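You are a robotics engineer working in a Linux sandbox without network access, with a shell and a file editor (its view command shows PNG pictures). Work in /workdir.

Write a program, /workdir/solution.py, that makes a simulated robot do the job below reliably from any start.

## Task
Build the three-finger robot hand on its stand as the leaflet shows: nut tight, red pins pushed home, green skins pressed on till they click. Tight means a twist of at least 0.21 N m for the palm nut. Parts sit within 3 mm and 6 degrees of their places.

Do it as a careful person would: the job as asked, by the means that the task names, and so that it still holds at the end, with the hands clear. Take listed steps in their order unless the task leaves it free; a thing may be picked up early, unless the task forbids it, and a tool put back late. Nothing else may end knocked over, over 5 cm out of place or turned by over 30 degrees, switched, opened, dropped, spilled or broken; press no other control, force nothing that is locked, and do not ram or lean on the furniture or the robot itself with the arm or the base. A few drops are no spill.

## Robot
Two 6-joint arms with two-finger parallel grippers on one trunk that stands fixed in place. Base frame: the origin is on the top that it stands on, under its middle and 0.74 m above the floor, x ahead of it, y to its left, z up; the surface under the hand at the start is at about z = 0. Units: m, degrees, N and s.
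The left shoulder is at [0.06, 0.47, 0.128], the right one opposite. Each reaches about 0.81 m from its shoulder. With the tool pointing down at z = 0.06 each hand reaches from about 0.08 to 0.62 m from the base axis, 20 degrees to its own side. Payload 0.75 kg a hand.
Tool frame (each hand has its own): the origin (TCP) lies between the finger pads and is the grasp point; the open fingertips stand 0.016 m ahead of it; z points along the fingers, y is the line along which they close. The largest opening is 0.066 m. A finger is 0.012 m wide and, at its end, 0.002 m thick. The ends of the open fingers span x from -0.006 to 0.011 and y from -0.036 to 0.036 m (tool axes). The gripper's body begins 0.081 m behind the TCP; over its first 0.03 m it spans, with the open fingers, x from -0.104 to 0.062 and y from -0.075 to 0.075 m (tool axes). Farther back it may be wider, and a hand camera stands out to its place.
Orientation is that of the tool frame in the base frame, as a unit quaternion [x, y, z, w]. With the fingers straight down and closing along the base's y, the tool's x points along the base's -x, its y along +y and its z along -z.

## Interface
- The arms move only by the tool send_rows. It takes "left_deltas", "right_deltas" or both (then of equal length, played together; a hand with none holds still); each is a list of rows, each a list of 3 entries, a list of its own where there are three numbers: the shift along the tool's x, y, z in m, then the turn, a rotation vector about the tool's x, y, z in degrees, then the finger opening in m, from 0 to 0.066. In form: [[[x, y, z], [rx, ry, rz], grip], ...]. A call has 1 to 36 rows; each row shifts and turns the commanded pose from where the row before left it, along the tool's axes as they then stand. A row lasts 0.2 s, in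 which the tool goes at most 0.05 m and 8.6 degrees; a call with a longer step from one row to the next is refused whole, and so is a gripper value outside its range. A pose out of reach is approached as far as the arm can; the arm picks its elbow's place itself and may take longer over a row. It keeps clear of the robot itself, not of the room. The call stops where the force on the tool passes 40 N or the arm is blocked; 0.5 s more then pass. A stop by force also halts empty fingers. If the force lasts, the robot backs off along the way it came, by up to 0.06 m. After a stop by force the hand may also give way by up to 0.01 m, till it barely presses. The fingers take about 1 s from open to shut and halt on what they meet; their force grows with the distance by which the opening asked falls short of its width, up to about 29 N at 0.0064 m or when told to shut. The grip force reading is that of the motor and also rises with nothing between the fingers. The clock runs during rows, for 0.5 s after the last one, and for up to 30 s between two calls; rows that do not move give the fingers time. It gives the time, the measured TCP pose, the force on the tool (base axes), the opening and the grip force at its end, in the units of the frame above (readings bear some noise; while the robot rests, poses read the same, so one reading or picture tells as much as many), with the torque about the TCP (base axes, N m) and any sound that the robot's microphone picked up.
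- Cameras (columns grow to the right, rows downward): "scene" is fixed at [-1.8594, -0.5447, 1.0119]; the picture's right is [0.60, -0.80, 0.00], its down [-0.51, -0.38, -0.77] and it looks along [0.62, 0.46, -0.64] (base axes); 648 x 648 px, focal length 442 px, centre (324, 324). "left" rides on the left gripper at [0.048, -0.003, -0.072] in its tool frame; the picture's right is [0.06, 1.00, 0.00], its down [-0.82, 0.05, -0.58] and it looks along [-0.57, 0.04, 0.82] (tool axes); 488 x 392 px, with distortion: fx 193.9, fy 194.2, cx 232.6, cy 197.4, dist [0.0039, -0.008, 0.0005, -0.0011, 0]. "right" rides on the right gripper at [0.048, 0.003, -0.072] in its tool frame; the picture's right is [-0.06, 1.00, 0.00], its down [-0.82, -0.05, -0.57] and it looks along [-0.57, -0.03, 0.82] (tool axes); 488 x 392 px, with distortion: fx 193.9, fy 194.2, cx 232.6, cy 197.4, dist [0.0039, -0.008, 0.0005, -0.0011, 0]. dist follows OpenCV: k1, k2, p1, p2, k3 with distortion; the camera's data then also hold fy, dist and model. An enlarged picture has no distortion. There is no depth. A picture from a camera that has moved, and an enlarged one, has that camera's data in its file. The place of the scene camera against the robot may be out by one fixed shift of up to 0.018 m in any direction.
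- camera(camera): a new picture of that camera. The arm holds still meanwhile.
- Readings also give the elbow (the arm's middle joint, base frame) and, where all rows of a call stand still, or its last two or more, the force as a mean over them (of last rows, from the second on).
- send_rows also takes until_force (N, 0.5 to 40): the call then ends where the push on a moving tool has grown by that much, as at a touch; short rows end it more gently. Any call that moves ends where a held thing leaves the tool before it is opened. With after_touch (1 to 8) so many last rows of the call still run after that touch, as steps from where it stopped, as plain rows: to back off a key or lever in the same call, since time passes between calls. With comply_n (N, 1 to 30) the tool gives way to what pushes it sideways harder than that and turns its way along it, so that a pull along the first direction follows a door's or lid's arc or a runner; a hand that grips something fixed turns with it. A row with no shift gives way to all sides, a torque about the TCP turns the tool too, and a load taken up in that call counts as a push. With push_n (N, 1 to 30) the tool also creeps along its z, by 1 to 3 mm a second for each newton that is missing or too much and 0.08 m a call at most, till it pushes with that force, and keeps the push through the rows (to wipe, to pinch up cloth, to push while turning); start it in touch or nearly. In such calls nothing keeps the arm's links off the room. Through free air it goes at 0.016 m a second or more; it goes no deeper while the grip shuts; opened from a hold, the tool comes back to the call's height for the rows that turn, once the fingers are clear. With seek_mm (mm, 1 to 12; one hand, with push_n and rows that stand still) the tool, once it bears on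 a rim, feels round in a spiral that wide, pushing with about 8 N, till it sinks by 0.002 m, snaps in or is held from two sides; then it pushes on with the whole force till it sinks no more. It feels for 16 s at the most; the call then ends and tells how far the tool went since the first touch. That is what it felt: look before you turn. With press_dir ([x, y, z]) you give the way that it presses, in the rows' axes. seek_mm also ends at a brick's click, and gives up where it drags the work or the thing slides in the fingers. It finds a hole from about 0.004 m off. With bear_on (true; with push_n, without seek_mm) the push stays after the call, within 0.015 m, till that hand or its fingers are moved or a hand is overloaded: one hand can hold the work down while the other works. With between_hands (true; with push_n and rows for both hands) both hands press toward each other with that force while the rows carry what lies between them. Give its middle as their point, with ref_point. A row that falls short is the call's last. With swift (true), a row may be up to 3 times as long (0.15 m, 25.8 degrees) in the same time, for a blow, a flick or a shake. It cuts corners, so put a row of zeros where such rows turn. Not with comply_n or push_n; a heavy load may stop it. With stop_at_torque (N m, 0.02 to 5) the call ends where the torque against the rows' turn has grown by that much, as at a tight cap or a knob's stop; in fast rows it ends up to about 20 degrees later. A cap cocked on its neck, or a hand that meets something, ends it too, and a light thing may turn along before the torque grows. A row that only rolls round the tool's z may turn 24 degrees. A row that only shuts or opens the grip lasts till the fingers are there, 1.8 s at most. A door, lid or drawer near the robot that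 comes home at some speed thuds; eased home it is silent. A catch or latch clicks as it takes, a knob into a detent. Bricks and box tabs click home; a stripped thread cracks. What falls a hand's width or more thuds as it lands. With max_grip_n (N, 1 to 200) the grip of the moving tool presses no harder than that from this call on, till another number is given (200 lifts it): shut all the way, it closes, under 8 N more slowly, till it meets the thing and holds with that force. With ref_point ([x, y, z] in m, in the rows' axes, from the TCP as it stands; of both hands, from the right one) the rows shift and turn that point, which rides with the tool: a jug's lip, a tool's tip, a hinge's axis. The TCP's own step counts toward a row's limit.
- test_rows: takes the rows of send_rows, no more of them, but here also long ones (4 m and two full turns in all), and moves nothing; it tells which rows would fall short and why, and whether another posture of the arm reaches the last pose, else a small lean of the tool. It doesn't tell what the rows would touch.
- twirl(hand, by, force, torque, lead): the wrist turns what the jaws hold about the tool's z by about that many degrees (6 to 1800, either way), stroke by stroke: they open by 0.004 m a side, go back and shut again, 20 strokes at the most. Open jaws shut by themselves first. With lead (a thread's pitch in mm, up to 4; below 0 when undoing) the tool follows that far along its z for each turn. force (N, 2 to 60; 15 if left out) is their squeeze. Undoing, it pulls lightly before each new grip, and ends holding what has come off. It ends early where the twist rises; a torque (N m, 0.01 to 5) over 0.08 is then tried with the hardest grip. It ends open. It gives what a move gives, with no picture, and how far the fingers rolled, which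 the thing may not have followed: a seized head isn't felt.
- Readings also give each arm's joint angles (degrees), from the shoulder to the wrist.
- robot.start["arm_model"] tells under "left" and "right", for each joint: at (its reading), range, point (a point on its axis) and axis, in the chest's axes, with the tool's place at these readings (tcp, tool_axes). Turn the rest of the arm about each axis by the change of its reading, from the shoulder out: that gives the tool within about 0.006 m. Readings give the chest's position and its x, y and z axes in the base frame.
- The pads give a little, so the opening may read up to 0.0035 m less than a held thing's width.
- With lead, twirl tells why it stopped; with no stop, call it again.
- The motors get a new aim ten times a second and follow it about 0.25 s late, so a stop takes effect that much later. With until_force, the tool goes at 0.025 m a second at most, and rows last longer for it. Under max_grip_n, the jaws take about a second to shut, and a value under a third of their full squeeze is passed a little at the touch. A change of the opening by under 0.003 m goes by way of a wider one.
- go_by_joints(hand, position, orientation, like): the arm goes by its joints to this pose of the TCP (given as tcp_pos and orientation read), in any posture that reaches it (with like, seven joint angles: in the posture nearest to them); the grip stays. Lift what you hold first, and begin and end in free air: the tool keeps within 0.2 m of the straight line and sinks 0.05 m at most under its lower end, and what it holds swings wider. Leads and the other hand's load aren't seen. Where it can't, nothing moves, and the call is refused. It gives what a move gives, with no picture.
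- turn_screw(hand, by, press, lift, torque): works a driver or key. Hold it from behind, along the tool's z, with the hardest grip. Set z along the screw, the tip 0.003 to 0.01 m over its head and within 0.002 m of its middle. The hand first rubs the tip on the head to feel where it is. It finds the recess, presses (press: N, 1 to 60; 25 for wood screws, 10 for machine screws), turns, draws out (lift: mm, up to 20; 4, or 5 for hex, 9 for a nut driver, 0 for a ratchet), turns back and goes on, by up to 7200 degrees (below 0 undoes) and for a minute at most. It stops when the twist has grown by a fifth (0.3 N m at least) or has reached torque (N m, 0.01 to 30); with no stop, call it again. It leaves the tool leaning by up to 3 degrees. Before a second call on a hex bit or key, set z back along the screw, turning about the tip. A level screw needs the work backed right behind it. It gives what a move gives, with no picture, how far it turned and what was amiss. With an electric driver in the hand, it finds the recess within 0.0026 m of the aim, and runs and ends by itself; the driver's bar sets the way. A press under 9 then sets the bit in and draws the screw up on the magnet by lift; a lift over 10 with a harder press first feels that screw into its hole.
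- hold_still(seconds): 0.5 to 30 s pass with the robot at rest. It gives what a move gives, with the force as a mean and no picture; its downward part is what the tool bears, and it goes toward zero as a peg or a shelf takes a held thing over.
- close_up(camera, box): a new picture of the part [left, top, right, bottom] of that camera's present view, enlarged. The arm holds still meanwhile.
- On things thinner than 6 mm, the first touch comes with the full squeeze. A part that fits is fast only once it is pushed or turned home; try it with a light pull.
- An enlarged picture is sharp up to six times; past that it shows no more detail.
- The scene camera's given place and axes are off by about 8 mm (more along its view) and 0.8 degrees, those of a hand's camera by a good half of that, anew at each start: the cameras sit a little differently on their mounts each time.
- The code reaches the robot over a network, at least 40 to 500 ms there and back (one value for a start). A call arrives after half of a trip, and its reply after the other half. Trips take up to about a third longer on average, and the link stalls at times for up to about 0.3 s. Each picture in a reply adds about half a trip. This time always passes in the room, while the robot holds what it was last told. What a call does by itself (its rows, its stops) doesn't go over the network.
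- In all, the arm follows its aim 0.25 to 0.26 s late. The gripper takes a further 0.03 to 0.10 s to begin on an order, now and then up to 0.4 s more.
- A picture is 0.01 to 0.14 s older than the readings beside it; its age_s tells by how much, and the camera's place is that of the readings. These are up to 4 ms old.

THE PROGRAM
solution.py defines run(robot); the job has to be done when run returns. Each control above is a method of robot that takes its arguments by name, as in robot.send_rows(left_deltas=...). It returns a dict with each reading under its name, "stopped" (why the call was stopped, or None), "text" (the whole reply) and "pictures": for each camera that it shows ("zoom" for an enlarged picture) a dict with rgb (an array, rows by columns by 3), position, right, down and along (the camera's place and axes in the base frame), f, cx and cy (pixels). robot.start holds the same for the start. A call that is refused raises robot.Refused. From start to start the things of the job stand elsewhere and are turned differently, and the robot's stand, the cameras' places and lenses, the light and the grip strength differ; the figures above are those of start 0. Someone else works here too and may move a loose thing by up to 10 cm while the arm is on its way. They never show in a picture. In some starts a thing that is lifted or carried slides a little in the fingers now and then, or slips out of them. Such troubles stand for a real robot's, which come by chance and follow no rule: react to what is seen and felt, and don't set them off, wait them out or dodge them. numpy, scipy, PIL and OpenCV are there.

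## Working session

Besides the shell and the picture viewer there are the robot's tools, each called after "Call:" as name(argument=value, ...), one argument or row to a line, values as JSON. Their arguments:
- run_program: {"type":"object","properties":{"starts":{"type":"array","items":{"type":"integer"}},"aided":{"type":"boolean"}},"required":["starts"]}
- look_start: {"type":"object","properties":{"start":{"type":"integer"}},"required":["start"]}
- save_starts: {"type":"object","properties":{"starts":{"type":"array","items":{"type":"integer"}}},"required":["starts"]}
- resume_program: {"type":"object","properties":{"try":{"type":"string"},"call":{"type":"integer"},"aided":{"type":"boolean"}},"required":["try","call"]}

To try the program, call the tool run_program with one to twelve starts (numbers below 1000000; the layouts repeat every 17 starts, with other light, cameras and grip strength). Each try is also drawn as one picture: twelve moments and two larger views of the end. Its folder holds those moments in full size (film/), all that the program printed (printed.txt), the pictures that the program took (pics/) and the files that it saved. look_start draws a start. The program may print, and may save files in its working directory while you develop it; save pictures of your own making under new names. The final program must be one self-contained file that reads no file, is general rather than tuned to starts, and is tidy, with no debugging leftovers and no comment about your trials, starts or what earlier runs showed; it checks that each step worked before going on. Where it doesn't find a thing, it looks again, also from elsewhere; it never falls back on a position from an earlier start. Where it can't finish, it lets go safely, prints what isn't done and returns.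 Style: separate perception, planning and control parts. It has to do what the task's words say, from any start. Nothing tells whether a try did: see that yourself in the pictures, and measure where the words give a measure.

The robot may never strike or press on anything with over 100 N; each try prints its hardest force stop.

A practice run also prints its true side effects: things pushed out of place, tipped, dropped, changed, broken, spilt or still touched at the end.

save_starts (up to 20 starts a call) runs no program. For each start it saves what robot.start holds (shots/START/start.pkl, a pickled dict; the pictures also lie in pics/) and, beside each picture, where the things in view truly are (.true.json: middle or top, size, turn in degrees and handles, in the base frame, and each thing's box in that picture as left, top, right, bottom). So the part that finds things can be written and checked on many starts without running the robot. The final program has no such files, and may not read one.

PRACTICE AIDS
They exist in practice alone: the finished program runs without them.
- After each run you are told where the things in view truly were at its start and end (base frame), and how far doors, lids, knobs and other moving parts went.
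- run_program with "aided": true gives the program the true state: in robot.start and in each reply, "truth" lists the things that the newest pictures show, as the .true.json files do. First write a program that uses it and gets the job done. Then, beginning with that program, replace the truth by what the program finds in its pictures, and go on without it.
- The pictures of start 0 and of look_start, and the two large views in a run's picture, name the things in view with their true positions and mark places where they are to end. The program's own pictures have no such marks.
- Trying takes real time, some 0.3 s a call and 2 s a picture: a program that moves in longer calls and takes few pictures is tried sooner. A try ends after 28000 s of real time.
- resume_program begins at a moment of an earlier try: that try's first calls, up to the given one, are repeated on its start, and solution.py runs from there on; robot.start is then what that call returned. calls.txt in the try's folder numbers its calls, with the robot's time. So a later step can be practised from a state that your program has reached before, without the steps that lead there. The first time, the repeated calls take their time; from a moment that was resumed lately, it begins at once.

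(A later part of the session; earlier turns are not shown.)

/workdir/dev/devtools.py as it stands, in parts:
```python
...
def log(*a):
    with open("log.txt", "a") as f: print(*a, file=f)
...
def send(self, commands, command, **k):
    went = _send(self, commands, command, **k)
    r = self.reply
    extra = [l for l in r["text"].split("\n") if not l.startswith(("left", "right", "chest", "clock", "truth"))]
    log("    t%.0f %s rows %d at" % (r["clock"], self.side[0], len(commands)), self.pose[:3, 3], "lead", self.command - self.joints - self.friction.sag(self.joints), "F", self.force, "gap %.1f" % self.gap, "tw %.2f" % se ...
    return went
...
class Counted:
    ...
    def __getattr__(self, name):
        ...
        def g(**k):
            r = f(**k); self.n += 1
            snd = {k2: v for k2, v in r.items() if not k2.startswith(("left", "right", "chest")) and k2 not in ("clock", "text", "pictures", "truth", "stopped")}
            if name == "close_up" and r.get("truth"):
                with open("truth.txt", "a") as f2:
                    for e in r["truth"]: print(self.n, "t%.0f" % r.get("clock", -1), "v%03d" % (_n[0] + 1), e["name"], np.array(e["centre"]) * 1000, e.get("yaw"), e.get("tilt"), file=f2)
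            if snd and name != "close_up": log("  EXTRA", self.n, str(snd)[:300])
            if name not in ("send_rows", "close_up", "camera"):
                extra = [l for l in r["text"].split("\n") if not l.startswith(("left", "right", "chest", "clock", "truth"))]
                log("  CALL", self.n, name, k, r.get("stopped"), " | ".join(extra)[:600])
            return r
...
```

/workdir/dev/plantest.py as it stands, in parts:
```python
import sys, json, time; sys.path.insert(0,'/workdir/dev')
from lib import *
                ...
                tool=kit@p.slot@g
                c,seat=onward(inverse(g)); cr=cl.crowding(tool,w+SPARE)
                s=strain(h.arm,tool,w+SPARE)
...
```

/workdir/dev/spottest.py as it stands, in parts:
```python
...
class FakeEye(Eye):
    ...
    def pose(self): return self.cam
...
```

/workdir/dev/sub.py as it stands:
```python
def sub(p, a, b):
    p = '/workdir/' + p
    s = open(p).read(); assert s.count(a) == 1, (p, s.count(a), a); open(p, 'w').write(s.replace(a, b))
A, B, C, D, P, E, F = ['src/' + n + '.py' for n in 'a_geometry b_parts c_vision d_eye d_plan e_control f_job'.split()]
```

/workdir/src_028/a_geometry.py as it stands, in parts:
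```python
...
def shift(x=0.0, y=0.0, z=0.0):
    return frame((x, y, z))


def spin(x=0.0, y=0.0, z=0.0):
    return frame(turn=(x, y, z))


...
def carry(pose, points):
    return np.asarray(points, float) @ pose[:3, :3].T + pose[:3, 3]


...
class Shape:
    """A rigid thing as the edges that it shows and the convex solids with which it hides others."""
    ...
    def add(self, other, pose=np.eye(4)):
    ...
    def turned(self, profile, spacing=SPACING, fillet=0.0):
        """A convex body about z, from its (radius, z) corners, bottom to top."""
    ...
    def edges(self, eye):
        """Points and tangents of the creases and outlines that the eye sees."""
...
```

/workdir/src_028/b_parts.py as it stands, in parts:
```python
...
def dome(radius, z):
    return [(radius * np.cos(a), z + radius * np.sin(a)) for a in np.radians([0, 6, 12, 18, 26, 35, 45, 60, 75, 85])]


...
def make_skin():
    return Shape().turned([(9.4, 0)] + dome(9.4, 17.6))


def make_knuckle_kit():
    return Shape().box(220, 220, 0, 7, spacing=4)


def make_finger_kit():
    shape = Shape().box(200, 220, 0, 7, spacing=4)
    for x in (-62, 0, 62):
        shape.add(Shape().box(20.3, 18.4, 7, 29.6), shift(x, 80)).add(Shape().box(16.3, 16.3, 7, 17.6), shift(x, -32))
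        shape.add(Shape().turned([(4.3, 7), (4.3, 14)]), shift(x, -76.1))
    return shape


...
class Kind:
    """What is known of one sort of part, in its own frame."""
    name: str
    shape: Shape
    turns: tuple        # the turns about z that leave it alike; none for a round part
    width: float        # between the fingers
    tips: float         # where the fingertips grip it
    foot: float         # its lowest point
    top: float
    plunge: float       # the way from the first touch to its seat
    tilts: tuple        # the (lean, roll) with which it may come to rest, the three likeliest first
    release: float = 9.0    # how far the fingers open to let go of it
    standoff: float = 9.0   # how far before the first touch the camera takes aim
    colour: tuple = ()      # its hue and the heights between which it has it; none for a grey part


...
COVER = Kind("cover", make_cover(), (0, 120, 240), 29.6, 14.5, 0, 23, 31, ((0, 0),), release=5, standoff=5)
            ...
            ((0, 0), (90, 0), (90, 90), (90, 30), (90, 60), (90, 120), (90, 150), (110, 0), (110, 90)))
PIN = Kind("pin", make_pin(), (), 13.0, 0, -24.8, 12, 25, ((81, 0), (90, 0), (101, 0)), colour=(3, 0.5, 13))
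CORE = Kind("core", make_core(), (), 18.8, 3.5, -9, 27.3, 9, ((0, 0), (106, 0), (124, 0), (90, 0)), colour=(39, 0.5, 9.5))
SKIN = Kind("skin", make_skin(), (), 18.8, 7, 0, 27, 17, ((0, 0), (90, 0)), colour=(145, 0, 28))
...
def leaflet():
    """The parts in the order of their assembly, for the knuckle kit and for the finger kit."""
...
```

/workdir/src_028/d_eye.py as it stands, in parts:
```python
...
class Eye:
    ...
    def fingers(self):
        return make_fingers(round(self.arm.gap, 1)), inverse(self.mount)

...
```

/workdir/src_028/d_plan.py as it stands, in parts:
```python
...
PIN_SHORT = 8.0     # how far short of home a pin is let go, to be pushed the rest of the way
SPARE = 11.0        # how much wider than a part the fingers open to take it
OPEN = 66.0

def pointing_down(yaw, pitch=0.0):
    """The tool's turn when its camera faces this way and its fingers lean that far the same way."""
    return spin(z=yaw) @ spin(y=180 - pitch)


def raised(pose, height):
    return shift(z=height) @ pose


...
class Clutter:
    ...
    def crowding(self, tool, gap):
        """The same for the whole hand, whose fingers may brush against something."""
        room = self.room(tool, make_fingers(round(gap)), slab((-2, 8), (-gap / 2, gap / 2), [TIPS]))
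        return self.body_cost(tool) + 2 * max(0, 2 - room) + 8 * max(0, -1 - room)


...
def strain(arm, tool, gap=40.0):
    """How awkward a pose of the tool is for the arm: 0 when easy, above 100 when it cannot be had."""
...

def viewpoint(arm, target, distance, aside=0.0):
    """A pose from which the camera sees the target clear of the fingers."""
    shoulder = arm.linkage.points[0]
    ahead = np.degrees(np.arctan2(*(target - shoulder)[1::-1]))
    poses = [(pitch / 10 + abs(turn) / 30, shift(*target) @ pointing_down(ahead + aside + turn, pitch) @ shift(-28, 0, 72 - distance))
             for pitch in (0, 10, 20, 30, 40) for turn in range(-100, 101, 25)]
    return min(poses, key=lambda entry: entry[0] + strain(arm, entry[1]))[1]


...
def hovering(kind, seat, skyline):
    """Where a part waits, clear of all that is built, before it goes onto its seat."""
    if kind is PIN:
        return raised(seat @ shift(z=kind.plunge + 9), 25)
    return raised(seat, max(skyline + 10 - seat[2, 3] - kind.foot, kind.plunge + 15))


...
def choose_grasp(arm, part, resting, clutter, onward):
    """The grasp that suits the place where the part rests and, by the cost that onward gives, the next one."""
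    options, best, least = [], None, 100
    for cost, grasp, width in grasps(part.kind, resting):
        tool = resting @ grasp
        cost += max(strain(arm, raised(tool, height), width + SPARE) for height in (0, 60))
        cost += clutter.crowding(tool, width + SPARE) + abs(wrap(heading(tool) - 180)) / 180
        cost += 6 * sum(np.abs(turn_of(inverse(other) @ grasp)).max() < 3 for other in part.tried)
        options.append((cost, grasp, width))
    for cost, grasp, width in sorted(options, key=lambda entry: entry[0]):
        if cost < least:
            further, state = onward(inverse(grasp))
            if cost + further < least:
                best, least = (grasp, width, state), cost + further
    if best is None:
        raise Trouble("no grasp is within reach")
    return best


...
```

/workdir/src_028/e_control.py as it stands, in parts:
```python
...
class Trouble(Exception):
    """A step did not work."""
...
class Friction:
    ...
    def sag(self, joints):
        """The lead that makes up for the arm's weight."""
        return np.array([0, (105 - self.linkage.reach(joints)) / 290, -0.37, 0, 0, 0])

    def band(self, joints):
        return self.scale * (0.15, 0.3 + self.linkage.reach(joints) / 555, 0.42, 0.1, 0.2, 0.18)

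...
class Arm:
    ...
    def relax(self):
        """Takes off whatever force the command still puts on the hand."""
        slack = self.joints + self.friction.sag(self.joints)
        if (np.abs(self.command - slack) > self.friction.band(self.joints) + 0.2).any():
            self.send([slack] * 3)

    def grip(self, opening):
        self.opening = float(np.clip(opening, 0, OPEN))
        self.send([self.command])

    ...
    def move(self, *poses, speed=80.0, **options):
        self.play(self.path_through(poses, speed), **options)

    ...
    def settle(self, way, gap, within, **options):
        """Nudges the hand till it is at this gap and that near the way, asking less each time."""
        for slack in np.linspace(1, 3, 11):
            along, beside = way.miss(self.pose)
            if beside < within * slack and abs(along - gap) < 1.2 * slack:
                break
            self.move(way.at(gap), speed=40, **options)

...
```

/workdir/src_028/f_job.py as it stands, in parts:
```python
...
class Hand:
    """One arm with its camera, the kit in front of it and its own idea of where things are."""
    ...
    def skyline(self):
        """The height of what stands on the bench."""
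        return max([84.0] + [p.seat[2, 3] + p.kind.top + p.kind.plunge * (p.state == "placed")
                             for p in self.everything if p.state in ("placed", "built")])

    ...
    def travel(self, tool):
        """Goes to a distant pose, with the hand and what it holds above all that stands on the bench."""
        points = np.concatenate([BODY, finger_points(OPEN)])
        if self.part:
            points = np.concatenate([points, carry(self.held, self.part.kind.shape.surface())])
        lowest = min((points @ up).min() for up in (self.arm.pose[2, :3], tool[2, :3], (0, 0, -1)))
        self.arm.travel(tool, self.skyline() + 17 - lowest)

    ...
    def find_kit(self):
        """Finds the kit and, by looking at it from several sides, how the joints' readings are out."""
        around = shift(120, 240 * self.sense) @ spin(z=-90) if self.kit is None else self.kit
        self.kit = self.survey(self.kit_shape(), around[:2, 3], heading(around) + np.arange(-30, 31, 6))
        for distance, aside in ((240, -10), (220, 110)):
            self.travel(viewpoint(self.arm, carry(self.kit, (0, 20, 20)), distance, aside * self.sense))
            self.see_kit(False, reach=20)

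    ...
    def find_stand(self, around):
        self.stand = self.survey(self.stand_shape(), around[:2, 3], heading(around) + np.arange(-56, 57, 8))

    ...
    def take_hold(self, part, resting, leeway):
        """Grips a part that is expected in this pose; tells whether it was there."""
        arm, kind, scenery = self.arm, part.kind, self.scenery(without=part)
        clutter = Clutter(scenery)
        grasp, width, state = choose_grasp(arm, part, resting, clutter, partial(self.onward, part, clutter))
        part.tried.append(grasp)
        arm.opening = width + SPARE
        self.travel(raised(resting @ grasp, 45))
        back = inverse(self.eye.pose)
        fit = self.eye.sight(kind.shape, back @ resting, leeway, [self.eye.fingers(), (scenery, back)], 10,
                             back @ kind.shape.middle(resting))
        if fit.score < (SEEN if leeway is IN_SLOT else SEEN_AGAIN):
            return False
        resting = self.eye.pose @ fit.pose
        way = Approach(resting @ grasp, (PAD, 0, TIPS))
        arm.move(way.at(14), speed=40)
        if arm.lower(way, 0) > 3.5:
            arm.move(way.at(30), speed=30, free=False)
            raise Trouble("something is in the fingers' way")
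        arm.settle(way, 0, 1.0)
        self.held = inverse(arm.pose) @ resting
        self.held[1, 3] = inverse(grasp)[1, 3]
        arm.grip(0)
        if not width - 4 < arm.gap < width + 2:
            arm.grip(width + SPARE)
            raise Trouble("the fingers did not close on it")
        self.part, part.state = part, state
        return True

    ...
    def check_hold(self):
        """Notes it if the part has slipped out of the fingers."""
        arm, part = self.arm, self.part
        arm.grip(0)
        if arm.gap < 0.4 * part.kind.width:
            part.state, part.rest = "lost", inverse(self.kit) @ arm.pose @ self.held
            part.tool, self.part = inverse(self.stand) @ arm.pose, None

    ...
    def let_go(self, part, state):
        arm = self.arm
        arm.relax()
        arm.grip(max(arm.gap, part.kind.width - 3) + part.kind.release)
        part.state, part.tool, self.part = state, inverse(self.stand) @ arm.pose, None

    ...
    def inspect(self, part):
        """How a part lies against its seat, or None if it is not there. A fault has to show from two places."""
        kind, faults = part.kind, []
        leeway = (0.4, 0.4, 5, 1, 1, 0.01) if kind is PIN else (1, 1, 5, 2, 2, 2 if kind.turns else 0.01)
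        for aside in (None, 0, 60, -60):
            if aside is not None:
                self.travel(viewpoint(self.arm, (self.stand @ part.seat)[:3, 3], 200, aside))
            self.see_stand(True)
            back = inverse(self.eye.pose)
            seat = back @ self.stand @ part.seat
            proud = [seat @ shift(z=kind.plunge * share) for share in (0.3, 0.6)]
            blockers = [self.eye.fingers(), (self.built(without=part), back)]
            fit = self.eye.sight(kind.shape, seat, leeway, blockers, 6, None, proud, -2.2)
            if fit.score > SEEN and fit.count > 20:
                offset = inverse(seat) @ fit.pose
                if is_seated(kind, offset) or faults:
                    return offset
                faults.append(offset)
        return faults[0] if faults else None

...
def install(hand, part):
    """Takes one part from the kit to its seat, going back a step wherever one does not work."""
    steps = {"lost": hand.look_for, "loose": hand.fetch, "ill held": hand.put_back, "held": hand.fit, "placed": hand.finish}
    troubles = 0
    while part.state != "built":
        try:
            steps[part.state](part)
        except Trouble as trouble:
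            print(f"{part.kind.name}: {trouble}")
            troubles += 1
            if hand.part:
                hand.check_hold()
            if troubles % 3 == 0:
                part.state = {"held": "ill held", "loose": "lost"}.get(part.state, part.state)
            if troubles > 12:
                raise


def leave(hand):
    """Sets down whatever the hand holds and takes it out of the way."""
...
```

```bash
cd /workdir && for r in 028_start146 028_start149; do grep -v EXTRA runs/$r/log.txt | grep -B3 -A30 "^    t.*left the tool" | grep -E "left the tool|^HOLD|^SPOT|^PART|rows (1[01]|[0-9]) at" | sed 's/  */ /g; s/\[ /[/g; s/lead \[[^]]*\]//' | cut -c1-110 | awk '/SPOT/{print; n=0; next} {if(n++<7) print}'; done; grep -l "left the tool" runs/0*/printed.txt | wc -l;  grep -h "left the tool" runs/02[0-6]*/printed.txt runs/028*/printed.txt | cut -c1-60 | sort | uniq -c
```

```text
 t693 r rows 1 at [223.86 -318.01 78.54]  F [-2.3 0.2 0. ] gap 21.5 tw 0.01 
HOLD True held [2.98 -0. 48.7 127.24 -127.13 -0.21] gap 21.5 32.9 lean 1 base 59 [43.03 -17.62 138.86 -2.95 57
 t695 r rows 11 at [222.66 -317.8 108.6 ]  F [-3. -1.3 -1.8] gap 0.0 tw -0.01 stopped in row 10 (right hand): 
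TROUBLE in fetch a move was stopped: stopped in row 10 (right hand): the held thing left the tool; the command
 t696 r rows 1 at [222.66 -317.8 108.6 ]  F [-1.2 0.7 -1.2] gap 0.0 tw -0.03 
PART link 7 lost t696 call 364
 t717 r rows 1 at [175.92 -281.01 167.18]  F [-1.5 -2. -0.7] gap 65.9 tw -0.01 
SPOT v089 score 0.60 n 171 [229.15 -345.11 30.32] lean 3 looks 4 28.4s
PART link 7 loose t723 call 379
 t764 r rows 10 at [222. -320.54 93.96]  F [-1.1 -2.4 -1.9] gap 30.8 tw 0.01 
 t766 r rows 6 at [222.03 -320.57 87.34]  F [1.5 2.9 5. ] gap 30.8 tw -0.02 
 t768 r rows 6 at [222.67 -321.4 81.6 ]  F [0.5 1.6 3.9] gap 30.8 tw 0.01 
 t770 r rows 4 at [223.21 -321.4 80.5 ]  F [0.2 1.3 5.4] gap 30.8 tw 0.04 
 t771 r rows 4 at [223.56 -322.23 80.12]  F [-0.9 -0.9 -1.9] gap 30.8 tw -0.03 
 t773 r rows 1 at [223.76 -322.06 80.11]  F [3.3 2.8 2.3] gap 19.5 tw 0.03 
 t124 l rows 1 at [34.52 222.78 50.11]  F [-1. -0.1 0.4] gap 21.5 tw -0.06 
HOLD True held [3.01 -0. 42.84 -127.34 127.03 0.32] gap 21.5 28.2 lean 0 base 92 [96.21 -8.94 136.54 1.74 51.8
 t127 l rows 11 at [34.36 222.22 79.12]  F [0.4 0.6 0.4] gap 0.0 tw -0.01 stopped in row 10 (left hand): the h
TROUBLE in fetch a move was stopped: stopped in row 10 (left hand): the held thing left the tool; the commande
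 t128 l rows 1 at [34.26 222.22 79.12]  F [0.8 -0.7 1.3] gap 0.0 tw -0.00 
PART knuckle 1 lost t128 call 51
 t151 l rows 1 at [136.58 235.9 166.97]  F [0.9 -1.1 0.1] gap 66.0 tw 0.02 
SPOT v018 score 0.87 n 133 [31.64 224.31 28.17] lean 0 looks 1 3.1s
PART knuckle 1 loose t159 call 63
 t175 l rows 10 at [35.55 224.1 64.22]  F [0.1 0.7 0.4] gap 33.0 tw -0.00 
 t177 l rows 5 at [34.96 223.71 57.46]  F [0.5 -0.5 4.9] gap 33.0 tw -0.01 
 t179 l rows 6 at [35.44 224.16 50.69]  F [-1.3 -0.1 4.4] gap 33.0 tw -0.01 
 t181 l rows 3 at [35.64 224.15 50.5 ]  F [-0.8 -5.5 -0.5] gap 33.0 tw -0.01 
 t183 l rows 1 at [35.73 224.15 50.5 ]  F [0.1 -5.4 -0.8] gap 21.5 tw -0.02 
HOLD True held [3.45 -0. 43.18 -126.7 -127.71 0.13] gap 21.5 28.1 lean 0 base 91 [95.92 -9.28 136.79 1.73 51.6
SPOT v040 score 0.90 n 261 [131.22 258.73 17.59] lean 0 looks 1 5.9s
PART cover 3 loose t350 call 147
 t369 l rows 10 at [129.91 256.03 52.51]  F [-2.1 1.8 -0.6] gap 40.9 tw 0.02 
 t371 l rows 6 at [129.96 256.41 45.12]  F [-0.5 0.4 5.1] gap 40.9 tw -0.01 
 t373 l rows 6 at [129.7 256.45 37.63]  F [0.7 0.6 5.1] gap 40.9 tw 0.03 
 t375 l rows 3 at [129.62 256.85 36.56]  F [-1.8 3.4 2.2] gap 40.9 tw -0.00 
 t376 l rows 1 at [129.81 256.85 36.55]  F [0.3 2.7 4.1] gap 28.1 tw -0.01 
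HOLD True held [2.55 0. 29.89 155.87 89.67 0.35] gap 28.1 28.2 lean 0 base 59 [71.68 -11.7 142.73 2.47 47.84 -
5
      1 cover: a move was stopped: stopped in row 10 (left hand): th
      1 knuckle: a move was stopped: stopped in row 10 (left hand): 
      1 knuckle: a move was stopped: stopped in row 8 (left hand): t
      1 knuckle: a move was stopped: stopped in row 9 (left hand): t
      1 link: a move was stopped: stopped in row 10 (right hand): th
      2 link: a move was stopped: stopped in row 11 (right hand): th
      1 link: a move was stopped: stopped in row 9 (right hand): the
```

```bash
cd /workdir && cat > /tmp/p8.py <<'EOF'
import sys; sys.path.insert(0,'/workdir/dev')
from sub import *
sub(B, '''    return Shape().turned([(9.4, 0)] + dome(9.4, 17.6))
''', '''    ball = Shape().turned([(9.4 * np.cos(a), 9.4 * np.sin(a)) for a in np.radians(np.arange(-84, 85, 12))])
    return Shape().turned([(9.4, 0)] + dome(9.4, 17.6)).add(ball, shift(z=17.6) @ spin(x=90))
''')
sub(B, '''    release: float = 9.0    # how far the fingers open to let go of it
''', '''    spare: float = 11.0     # how much wider the fingers open to take it
    release: float = 9.0    # and to let go of it
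''')
sub(B, '''((81, 0), (90, 0), (101, 0)), colour''', '''((81, 0), (90, 0), (101, 0)), spare=8, colour''')
sub(P, '''SPARE = 11.0        # how much wider than a part the fingers open to take it
''', '')
sub(P, '''        tool = resting @ grasp
        cost += max(strain(arm, raised(tool, height), width + SPARE) for height in (0, 60))
        cost += clutter.crowding(tool, width + SPARE) +''', '''        tool, gap = resting @ grasp, width + part.kind.spare
        cost += max(strain(arm, raised(tool, height), gap) for height in (0, 60))
        cost += clutter.crowding(tool, gap) +''')
sub(F, 'arm.opening = width + SPARE', 'arm.opening = width + kind.spare')
sub(F, 'arm.grip(width + SPARE)', 'arm.grip(width + kind.spare)')
sub(P, '''def viewpoint(arm, target, distance, aside=0.0):
    """A pose from which the camera sees the target clear of the fingers."""
''', '''def viewpoint(arm, target, distance, aside=0.0, slant=0.0):
    """A pose from which the camera sees the target clear of the fingers, at about this slant."""
''')
sub(P, '''    poses = [(pitch / 10 + abs(turn) / 30, shift(*target) @ pointing_down(ahead + aside + turn, pitch) @ shift(-28, 0, 72 - distance))
             for pitch in (0, 10, 20, 30, 40) for turn in range(-100, 101, 25)]
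    return min(poses, key=lambda entry: entry[0] + strain(arm, entry[1]))[1]
''', '''    poses = [(abs(pitch - slant) / 10 + abs(turn) / 30,
              shift(*target) @ pointing_down(ahead + aside + turn, pitch) @ shift(-28, 0, 72 - distance))
             for pitch in (0, 10, 20, 30, 40) for turn in range(-100, 101, 25)]
    return min(poses, key=lambda entry: entry[0] + strain(arm, entry[1]))[1]
''')
sub(F, '''(self.stand @ part.seat)[:3, 3], 200, aside))''', '''(self.stand @ part.seat)[:3, 3], 200, aside, 0 if kind is PIN else 30))''')
sub(E, '''        slack = self.joints + self.friction.sag(self.joints)
        if (np.abs(self.command - slack) > self.friction.band(self.joints) + 0.2).any():
            self.send([slack] * 3)
''', '''        self.send([self.joints + self.friction.sag(self.joints)] * 3)
''')
sub(F, '''        arm.settle(way, 0, 1.0)
        self.held''', '''        arm.relax()
        arm.settle(way, 0, 1.0)
        self.held''')
sub('dev/plantest.py', 'cl.crowding(tool,w+SPARE)', 'cl.crowding(tool,w+p.kind.spare); SPARE=p.kind.spare')
sub('dev/devtools.py', '''if snd and name != "close_up"''', '''snd.pop("stops so far", None)
            if snd and name != "close_up"''')
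EOF
python3 /tmp/p8.py && cat > /tmp/t.py <<'EOF'
import sys; sys.path.insert(0,'/workdir/dev')
from lib import *
old=Shape().turned([(9.4, 0)] + dome(9.4, 17.6))
for a in (0,5,15,30,60,90):
    for az in (0,90):
        eye=carry(spin(z=az)@spin(y=a),(0,0,150)); print(a,az,len(old.edges(eye)[0]),len(SKIN.shape.edges(eye)[0]),end=' | ')
print(); print(len(SKIN.shape.creases),len(old.creases))
# camera slant of a viewpoint with pitch 30
for pitch in (0,30):
    T=pointing_down(0,pitch)@shift(-28,0,72-200); c=carry(T,(48,0,-72)); print(pitch,c,np.degrees(np.arctan2(np.hypot(*c[:2]),c[2])))
EOF
python3 /tmp/t.py
```

```text
0 0 0 28 | 0 90 0 28 | 5 0 28 56 | 5 90 28 56 | 15 0 44 70 | 15 90 45 67 | 30 0 52 70 | 30 90 51 63 | 60 0 62 78 | 60 90 62 68 | 90 0 62 76 | 90 90 62 64 | 
39 39
0 [-20.   0. 200.] 5.710593137499649
30 [-117.32    0.    163.21] 35.710593137499636
```

```bash
cd /workdir && cat > dev/exp_drop2.py <<'EOF'

_fetch = Hand.fetch
PLAN = {}
def fetch(hand, part):
    _fetch(hand, part)
    i = hand.everything.index(part)
    if i not in PLAN: return
    mode, rng = PLAN.pop(i); arm = hand.arm
    tilt = 0 if part.kind is COVER else rng.uniform(10, 30); a = rng.uniform(0, 6.28)
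    try:
        if mode == "low":
            arm.move(raised(arm.pose, rng.uniform(-25, 0)) @ spin(tilt * np.cos(a), tilt * np.sin(a)))
        else:
            seat = hand.stand @ part.seat
            goal = arm.pose.copy(); share = 1.0 if mode == "over" else rng.uniform(0.3, 0.7)
            goal[:3, 3] += share * (hovering(part.kind, seat, hand.skyline())[:3, 3] - (arm.pose @ hand.held)[:3, 3])
            goal[2, 3] = hand.skyline() + 45 - part.kind.foot
            hand.travel(goal)
    except Trouble: pass
    arm.grip(arm.gap + 14)
    try: arm.move(raised(arm.pose, 25))
    except Trouble: pass
    log("DROP", part.kind.name, mode, "tilt %.0f" % tilt)
    hand.check_hold()
    for e in arm.robot.camera(camera="scene").get("truth", []):
        if part.kind.name in e["name"] and "kit" not in e["name"]: log("  TRUE", e["name"], np.array(e["centre"]) * 1000, e.get("yaw"), e.get("tilt"))
    part.dropped = mode
    raise Trouble("DROP " + mode)
Hand.fetch = fetch
import builtins
def print(*a, **k):
    if k.get("file"): builtins.print(*a, **k)
    else: log("SAID", *a)
def main(robot):
    rng = np.random.default_rng(int(robot.start["pictures"]["left"]["rgb"].sum()))
    for i in (rng.choice([0, 1, 2, 4, 4, 3]), 5 + rng.integers(3), 8 + rng.integers(3), 11 + rng.integers(3), 14 + rng.integers(3)):
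        PLAN[int(i)] = (rng.choice(["low", "way", "over"], p=[0.7, 0.15, 0.15]), rng)
    palm, digits = leaflet(); parts, stand = palm + digits, shift(175, -35); out = []
    for side, board, share in (("left", make_knuckle_kit(), palm), ("right", make_finger_kit(), digits)):
        hand = Hand(robot, side, board, share, parts)
        hand.find_kit(); hand.find_stand(stand)
        for part in share:
            needs = part.onto + ([digits[share.index(part) - 3]] if part.kind is PIN else [])
            if any(p.state != "built" for p in needs): continue
            t0 = hand.arm.reply["clock"]
            try: install(hand, part)
            except Trouble: leave(hand)
            if hasattr(part, "dropped") or part.state != "built":
                out.append("%s/%s:%s" % (part.kind.name, getattr(part, "dropped", "-"), "ok" if part.state == "built" else "FAIL"))
                log("RESULT", out[-1], "%.0fs" % (hand.arm.reply["clock"] - t0))
        stand = hand.stand
        leave(hand)
    builtins.print(*out)
EOF
sed -i 's/if troubles > 12:/if troubles > PATIENCE:/' src/f_job.py && sed -i 's/^DETOUR = 8.0 .*/&\nPATIENCE = 12       # how many steps may fail with one part/' src/f_job.py && dev/build.sh dev/devtools.py dev/exp_drop2.py
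```

```text
built
```

Call:
run_program(
  starts=[154,155,156,157,158,159,160,161],
  aided=true,
)

```text
start 154: the program ran to its end; ended at 3745 s after 1638 calls; force stops 0; side effects: none; picture: runs/029_start154/film.png
truly, at the start (base frame, m): palm stand middle [0.159, -0.057, 0.042], turned -75.0 degrees; palm cover middle [0.153, 0.257, 0.019], turned -94.0 degrees; knuckle middle [0.055, 0.292, 0.028], turned -94.0 degrees; finger link middle [0.225, -0.205, 0.042], turned -90.0 degrees; hinge pin middle [0.168, -0.205, 0.014], turned -90.0 degrees; knuckle middle [0.05, 0.227, 0.028], turned -94.0 degrees; finger link middle [0.224, -0.267, 0.042], turned -90.0 degrees; hinge pin middle [0.167, -0.267, 0.014], turned -90.0 degrees; knuckle middle [0.045, 0.161, 0.028], turned -94.0 degrees; finger link middle [0.224, -0.329, 0.042], turned -90.0 degrees; hinge pin middle [0.167, -0.329, 0.014], turned -90.0 degrees; backdrop cloth middle [0.324, 0.408, 0.02], its own corners [[0.223, 0.483, 0.005], [0.269, 0.387, 0.001], [0.374, 0.317, 0.001], [0.364, 0.528, 0.001]], 28% lying open; finger kit board middle [0.144, -0.267, 0.015], turned -90.0 degrees; robot hand leaflet middle [0.437, -0.106, 0.133], turned -104.0 degrees; knuckle kit board middle [0.112, 0.222, 0.008], turned -94.0 degrees
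truly, at the end (base frame, m): palm stand middle [0.16, -0.058, 0.042], turned -76.0 degrees; palm cover middle [0.16, -0.058, 0.062], turned -76.0 degrees; knuckle middle [0.196, -0.048, 0.061], turned -166.0 degrees; finger link middle [0.197, -0.049, 0.094], turned -165.0 degrees; hinge pin middle [0.195, -0.043, 0.07], turned -166.0 degrees; knuckle middle [0.133, -0.03, 0.061], turned -46.0 degrees; finger link middle [0.133, -0.03, 0.094], turned -46.0 degrees; hinge pin middle [0.148, -0.272, 0.026], turned -62.0 degrees; sensor core middle [0.133, -0.03, 0.136], turned -113.0 degrees; knuckle middle [0.149, -0.094, 0.061], turned -106.0 degrees; finger link middle [0.149, -0.094, 0.094], turned -106.0 degrees; hinge pin middle [0.154, -0.095, 0.07], turned 75.0 degrees; palm nut middle [0.16, -0.058, 0.08], turned -128.0 degrees; fingertip skin middle [0.133, -0.03, 0.151], turned -91.0 degrees; fingertip skin middle [0.067, -0.331, 0.02], turned -90.0 degrees; finger kit board middle [0.143, -0.269, 0.015], turned -90.0 degrees
knuckle/low:ok link/low:ok pin/low:FAIL core/over:FAIL

start 155: the program ran to its end; ended at 1899 s after 916 calls; force stops 0; side effects: none; picture: runs/029_start155/film.png
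truly, at the start (base frame, m): palm stand middle [0.197, -0.037, 0.042], turned -67.0 degrees; palm cover middle [0.132, 0.238, 0.019], turned -94.0 degrees; knuckle middle [0.034, 0.273, 0.028], turned -94.0 degrees; finger link middle [0.225, -0.216, 0.042], turned -94.0 degrees; sensor core middle [0.113, -0.208, 0.026], turned -94.0 degrees; knuckle middle [0.03, 0.207, 0.028], turned -94.0 degrees; finger link middle [0.22, -0.278, 0.042], turned -94.0 degrees; sensor core middle [0.109, -0.27, 0.026], turned -94.0 degrees; knuckle middle [0.026, 0.141, 0.028], turned -94.0 degrees; finger link middle [0.216, -0.34, 0.042], turned -94.0 degrees; sensor core middle [0.104, -0.332, 0.026], turned -94.0 degrees; palm nut middle [0.142, 0.131, 0.014], turned -94.0 degrees; fingertip skin middle [0.069, -0.205, 0.02], turned -94.0 degrees; fingertip skin middle [0.065, -0.267, 0.02], turned -94.0 degrees; fingertip skin middle [0.06, -0.329, 0.02], turned -94.0 degrees; robot hand leaflet middle [0.459, -0.072, 0.133], turned -88.0 degrees
truly, at the end (base frame, m): palm stand middle [0.197, -0.037, 0.042], turned -67.0 degrees; palm cover middle [0.197, -0.037, 0.062], turned -68.0 degrees; knuckle middle [0.232, -0.022, 0.061], turned -158.0 degrees; finger link middle [0.233, -0.022, 0.094], turned -158.0 degrees; hinge pin middle [0.285, -0.197, 0.007], turned -142.0 degrees; sensor core middle [0.233, -0.022, 0.136], turned -83.0 degrees; knuckle middle [0.167, -0.013, 0.061], turned -37.0 degrees; finger link middle [0.167, -0.013, 0.094], turned -37.0 degrees; knuckle middle [0.192, -0.074, 0.061], turned -97.0 degrees; finger link middle [0.192, -0.074, 0.094], turned -98.0 degrees; sensor core middle [0.192, -0.074, 0.136], turned 173.0 degrees; palm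 nut middle [0.181, 0.019, 0.062], turned -95.0 degrees; fingertip skin middle [0.233, -0.022, 0.151], turned -173.0 degrees; fingertip skin middle [0.166, -0.014, 0.151], turned -97.0 degrees; fingertip skin middle [0.064, -0.354, 0.017], turned -169.0 degrees; finger kit board middle [0.14, -0.273, 0.015], turned -94.0 degrees
nut/way:FAIL link/low:ok pin/way:FAIL core/way:ok skin/low:FAIL

start 156: the program ran to its end; ended at 1888 s after 825 calls; force stops 0; side effects: none; picture: runs/029_start156/film.png
truly, at the start (base frame, m): palm stand middle [0.14, -0.01, 0.042], turned -101.0 degrees; palm cover middle [0.155, 0.242, 0.019], turned -94.0 degrees; knuckle middle [0.057, 0.276, 0.028], turned -94.0 degrees; finger link middle [0.206, -0.204, 0.042], turned -90.0 degrees; hinge pin middle [0.149, -0.204, 0.014], turned -90.0 degrees; knuckle middle [0.052, 0.211, 0.028], turned -94.0 degrees; finger link middle [0.206, -0.266, 0.042], turned -90.0 degrees; hinge pin middle [0.149, -0.266, 0.014], turned -90.0 degrees; knuckle middle [0.048, 0.145, 0.028], turned -94.0 degrees; finger link middle [0.206, -0.328, 0.042], turned -90.0 degrees; hinge pin middle [0.149, -0.328, 0.014], turned -90.0 degrees; backdrop cloth middle [0.324, 0.408, 0.02], its own corners [[0.223, 0.483, 0.005], [0.269, 0.387, 0.001], [0.374, 0.317, 0.001], [0.364, 0.528, 0.001]], 28% lying open; finger kit board middle [0.126, -0.266, 0.015], turned -90.0 degrees; robot hand leaflet middle [0.444, -0.072, 0.133], turned -73.0 degrees; knuckle kit board middle [0.114, 0.206, 0.008], turned -94.0 degrees
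truly, at the end (base frame, m): palm stand middle [0.14, -0.011, 0.042], turned -101.0 degrees; palm cover middle [0.14, -0.011, 0.062], turned -101.0 degrees; knuckle middle [0.128, 0.026, 0.061], turned -71.0 degrees; finger link middle [0.128, 0.026, 0.094], turned 109.0 degrees; sensor core middle [0.128, 0.026, 0.136], turned -24.0 degrees; knuckle middle [0.115, -0.039, 0.061], turned -131.0 degrees; finger link middle [0.115, -0.039, 0.094], turned -131.0 degrees; sensor core middle [0.124, -0.356, 0.017], turned -167.0 degrees; fingertip skin middle [0.128, 0.026, 0.151], turned -11.0 degrees; backdrop cloth middle [0.324, 0.408, 0.02], its own corners [[0.223, 0.483, 0.005], [0.269, 0.387, 0.001], [0.374, 0.317, 0.001], [0.364, 0.528, 0.001]], 28% lying open; finger kit board middle [0.126, -0.267, 0.015], turned -90.0 degrees; knuckle kit board middle [0.114, 0.207, 0.008], turned -94.0 degrees; robot hand leaflet middle [0.444, -0.072, 0.133], turned -73.0 degrees
nut/over:FAIL link/low:ok pin/low:ok core/low:FAIL skin/way:ok

start 157: the program ran to its end; ended at 2099 s after 918 calls; force stops 0; side effects: none; picture: runs/029_start157/film.png
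truly, at the start (base frame, m): palm stand middle [0.135, -0.04, 0.042], turned -92.0 degrees; palm cover middle [0.158, 0.248, 0.019], turned -97.0 degrees; knuckle middle [0.063, 0.289, 0.028], turned -97.0 degrees; finger link middle [0.18, -0.204, 0.042], turned -89.0 degrees; knuckle middle [0.054, 0.223, 0.028], turned -97.0 degrees; finger link middle [0.18, -0.266, 0.042], turned -89.0 degrees; knuckle middle [0.045, 0.158, 0.028], turned -97.0 degrees; finger link middle [0.181, -0.328, 0.042], turned -89.0 degrees; palm nut middle [0.161, 0.141, 0.014], turned -97.0 degrees; backdrop cloth middle [0.324, 0.408, 0.02], its own corners [[0.223, 0.483, 0.005], [0.269, 0.387, 0.001], [0.374, 0.317, 0.001], [0.364, 0.528, 0.001]], 28% lying open; knuckle kit board middle [0.116, 0.215, 0.008], turned -97.0 degrees; finger kit board middle [0.1, -0.267, 0.015], turned -89.0 degrees
truly, at the end (base frame, m): palm stand middle [0.135, -0.041, 0.042], turned -92.0 degrees; palm cover middle [0.135, -0.04, 0.062], turned 28.0 degrees; knuckle middle [0.173, -0.042, 0.061], turned 178.0 degrees; finger link middle [0.173, -0.042, 0.094], turned 177.0 degrees; sensor core middle [0.173, -0.042, 0.136], turned -92.0 degrees; knuckle middle [0.118, -0.007, 0.061], turned -62.0 degrees; finger link middle [0.118, -0.007, 0.094], turned -63.0 degrees; sensor core middle [0.118, -0.006, 0.136], turned 138.0 degrees; knuckle middle [0.114, -0.072, 0.061], turned -123.0 degrees; finger link middle [0.114, -0.072, 0.094], turned -122.0 degrees; hinge pin middle [0.119, -0.075, 0.07], turned 58.0 degrees; sensor core middle [0.115, -0.072, 0.136], turned 178.0 degrees; palm nut middle [0.135, -0.041, 0.08], turned -99.0 degrees; fingertip skin middle [0.173, -0.042, 0.151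], turned -93.0 degrees; fingertip skin middle [0.118, -0.006, 0.151], turned 102.0 degrees; fingertip skin middle [0.115, -0.072, 0.151], turned 177.0 degrees
cover/low:ok link/low:ok pin/low:ok core/low:ok skin/low:ok

start 158: the program ran to its end; ended at 1960 s after 959 calls; force stops 0; side effects: none; picture: runs/029_start158/film.png
truly, at the start (base frame, m): palm stand middle [0.192, -0.032, 0.042], turned -74.0 degrees; palm cover middle [0.147, 0.237, 0.019], turned -103.0 degrees; knuckle middle [0.056, 0.286, 0.028], turned -103.0 degrees; finger link middle [0.204, -0.201, 0.042], turned -88.0 degrees; sensor core middle [0.092, -0.205, 0.026], turned -88.0 degrees; knuckle middle [0.041, 0.222, 0.028], turned -103.0 degrees; finger link middle [0.206, -0.263, 0.042], turned -88.0 degrees; knuckle middle [0.027, 0.158, 0.028], turned -103.0 degrees; finger link middle [0.208, -0.325, 0.042], turned -88.0 degrees; palm nut middle [0.141, 0.13, 0.014], turned -103.0 degrees; fingertip skin middle [0.048, -0.207, 0.02], turned -88.0 degrees; fingertip skin middle [0.05, -0.269, 0.02], turned -88.0 degrees; fingertip skin middle [0.052, -0.331, 0.02], turned -88.0 degrees; backdrop cloth middle [0.324, 0.408, 0.02], its own corners [[0.223, 0.483, 0.005], [0.269, 0.387, 0.001], [0.374, 0.317, 0.001], [0.364, 0.528, 0.001]], 28% lying open; finger kit board middle [0.126, -0.266, 0.015], turned -88.0 degrees; robot hand leaflet middle [0.455, -0.1, 0.133], turned -73.0 degrees
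truly, at the end (base frame, m): palm stand middle [0.192, -0.032, 0.042], turned -74.0 degrees; palm cover middle [0.192, -0.032, 0.062], turned -75.0 degrees; knuckle middle [0.229, -0.022, 0.061], turned -165.0 degrees; finger link middle [0.229, -0.022, 0.094], turned -165.0 degrees; sensor core middle [0.234, -0.098, 0.009], turned -75.0 degrees; knuckle middle [0.165, -0.005, 0.061], turned -45.0 degrees; finger link middle [0.165, -0.005, 0.094], turned -45.0 degrees; hinge pin middle [0.038, -0.036, 0.019], turned -72.0 degrees; knuckle middle [0.182, -0.068, 0.061], turned -104.0 degrees; finger link middle [0.182, -0.068, 0.094], turned -104.0 degrees; hinge pin middle [0.187, -0.069, 0.07], turned 76.0 degrees; sensor core middle [0.182, -0.068, 0.136], turned -149.0 degrees; palm nut middle [0.141, 0.108, 0.021], turned -179.0 degrees; fingertip skin middle [0.047, -0.208, 0.02], turned -88.0 degrees; fingertip skin middle [0.165, -0.005, 0.151], turned -150.0 degrees; fingertip skin middle [0.182, -0.068, 0.151], turned 180.0 degrees
nut/low:FAIL link/low:ok pin/over:FAIL core/way:FAIL

start 159: the program ran to its end; ended at 2101 s after 945 calls; force stops 0; side effects: none; picture: runs/029_start159/film.png
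truly, at the start (base frame, m): palm stand middle [0.144, -0.023, 0.042], turned -89.0 degrees; palm cover middle [0.115, 0.269, 0.019], turned -76.0 degrees; knuckle middle [0.012, 0.273, 0.028], turned -76.0 degrees; finger link middle [0.229, -0.215, 0.042], turned -90.0 degrees; knuckle middle [0.027, 0.209, 0.028], turned -76.0 degrees; finger link middle [0.229, -0.277, 0.042], turned -90.0 degrees; knuckle middle [0.043, 0.145, 0.028], turned -76.0 degrees; finger link middle [0.228, -0.339, 0.042], turned -90.0 degrees; palm nut middle [0.157, 0.17, 0.014], turned -76.0 degrees; backdrop cloth middle [0.324, 0.408, 0.02], its own corners [[0.223, 0.483, 0.005], [0.269, 0.387, 0.001], [0.374, 0.317, 0.001], [0.364, 0.528, 0.001]], 28% lying open; finger kit board middle [0.149, -0.277, 0.015], turned -90.0 degrees; robot hand leaflet middle [0.473, -0.041, 0.133], turned -98.0 degrees
truly, at the end (base frame, m): palm stand middle [0.144, -0.023, 0.042], turned -89.0 degrees; palm cover middle [0.144, -0.023, 0.062], turned -89.0 degrees; knuckle middle [0.182, -0.023, 0.061], turned -179.0 degrees; finger link middle [0.182, -0.023, 0.094], turned 1.0 degrees; finger link middle [0.125, 0.009, 0.094], turned -59.0 degrees; hinge pin middle [0.12, 0.006, 0.07], turned 117.0 degrees; sensor core middle [0.125, 0.01, 0.136], turned -59.0 degrees; knuckle middle [0.126, -0.056, 0.061], turned -119.0 degrees; finger link middle [0.126, -0.056, 0.094], turned 61.0 degrees; hinge pin middle [0.131, -0.059, 0.07], turned 62.0 degrees; sensor core middle [0.125, -0.055, 0.136], turned -150.0 degrees; palm nut middle [0.144, -0.023, 0.08], turned -111.0 degrees; fingertip skin middle [0.125, 0.01, 0.151], turned -45.0 degrees; fingertip skin middle [0.125, -0.055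, 0.151], turned -105.0 degrees; finger kit board middle [0.149, -0.278, 0.015], turned -90.0 degrees; backdrop cloth middle [0.324, 0.408, 0.02], its own corners [[0.223, 0.483, 0.005], [0.269, 0.387, 0.001], [0.374, 0.317, 0.001], [0.364, 0.528, 0.001]], 28% lying open
knuckle/low:ok link/low:ok pin/low:ok core/low:ok skin/way:ok

start 160: the program ran to its end; ended at 1635 s after 858 calls; force stops 0; side effects: none; picture: runs/029_start160/film.png
truly, at the start (base frame, m): palm stand middle [0.208, -0.026, 0.042], turned -118.0 degrees; palm cover middle [0.11, 0.258, 0.019], turned -86.0 degrees; knuckle middle [0.008, 0.279, 0.028], turned -86.0 degrees; finger link middle [0.195, -0.199, 0.042], turned -87.0 degrees; knuckle middle [0.013, 0.213, 0.028], turned -86.0 degrees; finger link middle [0.198, -0.261, 0.042], turned -87.0 degrees; knuckle middle [0.017, 0.147, 0.028], turned -86.0 degrees; finger link middle [0.201, -0.323, 0.042], turned -87.0 degrees; palm nut middle [0.134, 0.153, 0.014], turned -86.0 degrees; fingertip skin middle [0.039, -0.207, 0.02], turned -87.0 degrees; fingertip skin middle [0.042, -0.269, 0.02], turned -87.0 degrees; backdrop cloth middle [0.324, 0.408, 0.02], its own corners [[0.223, 0.483, 0.005], [0.269, 0.387, 0.001], [0.374, 0.317, 0.001], [0.364, 0.528, 0.001]], 28% lying open; finger kit board middle [0.118, -0.265, 0.015], turned -87.0 degrees
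truly, at the end (base frame, m): palm stand middle [0.208, -0.028, 0.042], turned -119.0 degrees; palm cover middle [0.208, -0.027, 0.062], turned -119.0 degrees; finger link middle [0.241, -0.046, 0.094], turned 151.0 degrees; sensor core middle [0.241, -0.046, 0.136], turned -17.0 degrees; knuckle middle [0.208, 0.01, 0.061], turned -89.0 degrees; finger link middle [0.208, 0.01, 0.094], turned -89.0 degrees; knuckle middle [0.175, -0.047, 0.061], turned -149.0 degrees; finger link middle [0.175, -0.047, 0.094], turned -149.0 degrees; palm nut middle [0.208, -0.028, 0.08], turned -123.0 degrees; fingertip skin middle [0.241, -0.046, 0.151], turned -90.0 degrees; fingertip skin middle [0.208, 0.01, 0.151], turned 149.0 degrees; fingertip skin middle [0.071, -0.333, 0.022], turned -80.0 degrees; backdrop cloth middle [0.324, 0.408, 0.02], its own corners [[0.223, 0.483, 0.005], [0.269, 0.387, 0.001], [0.374, 0.317, 0.001], [0.364, 0.528, 0.001]], 28% lying open; finger kit board middle [0.118, -0.268, 0.015], turned -87.0 degrees; knuckle kit board middle [0.075, 0.217, 0.008], turned -86.0 degrees; robot hand leaflet middle [0.447, 0.052, 0.133], turned -90.0 degrees
knuckle/low:ok link/low:ok pin/way:ok core/low:ok skin/low:FAIL

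start 161: the program ran to its end; ended at 2159 s after 921 calls; force stops 9, the hardest at 55 N; side effects: none; picture: runs/029_start161/film.png
truly, at the start (base frame, m): palm stand middle [0.167, -0.01, 0.042], turned -83.0 degrees; palm cover middle [0.127, 0.263, 0.019], turned -89.0 degrees; knuckle middle [0.026, 0.289, 0.028], turned -89.0 degrees; finger link middle [0.191, -0.215, 0.042], turned -94.0 degrees; knuckle middle [0.027, 0.223, 0.028], turned -89.0 degrees; finger link middle [0.187, -0.277, 0.042], turned -94.0 degrees; knuckle middle [0.028, 0.157, 0.028], turned -89.0 degrees; finger link middle [0.183, -0.339, 0.042], turned -94.0 degrees; hinge pin middle [0.126, -0.335, 0.014], turned -94.0 degrees; fingertip skin middle [0.028, -0.329, 0.02], turned -94.0 degrees; backdrop cloth middle [0.324, 0.408, 0.02], its own corners [[0.223, 0.483, 0.005], [0.269, 0.387, 0.001], [0.374, 0.317, 0.001], [0.364, 0.528, 0.001]], 28% lying open; finger kit board middle [0.107, -0.272, 0.015], turned -94.0 degrees; knuckle kit board middle [0.089, 0.224, 0.008], turned -89.0 degrees
truly, at the end (base frame, m): palm stand middle [0.168, -0.011, 0.042], turned -84.0 degrees; palm cover middle [0.167, -0.011, 0.062], turned -85.0 degrees; knuckle middle [0.205, -0.008, 0.061], turned 6.0 degrees; finger link middle [0.205, -0.008, 0.094], turned -174.0 degrees; sensor core middle [0.205, -0.008, 0.136], turned -101.0 degrees; knuckle middle [0.145, 0.02, 0.061], turned -55.0 degrees; finger link middle [0.205, 0.104, 0.011], turned 46.0 degrees; hinge pin middle [0.133, -0.272, 0.014], turned -94.0 degrees; sensor core middle [0.078, -0.268, 0.026], turned -102.0 degrees; knuckle middle [0.151, -0.046, 0.061], turned -114.0 degrees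; finger link middle [0.151, -0.046, 0.094], turned -114.0 degrees; hinge pin middle [0.156, -0.048, 0.07], turned 66.0 degrees; sensor core middle [0.072, -0.288, 0.017], turned 82.0 degrees; fingertip skin middle [0.205, -0.008, 0.151], turned -162.0 degrees; fingertip skin middle [0.034, -0.266, 0.02], turned -94.0 degrees; fingertip skin middle [0.03, -0.328, 0.02], turned -94.0 degrees
nut/low:FAIL link/-:FAIL link/low:ok pin/low:ok core/low:FAIL
```

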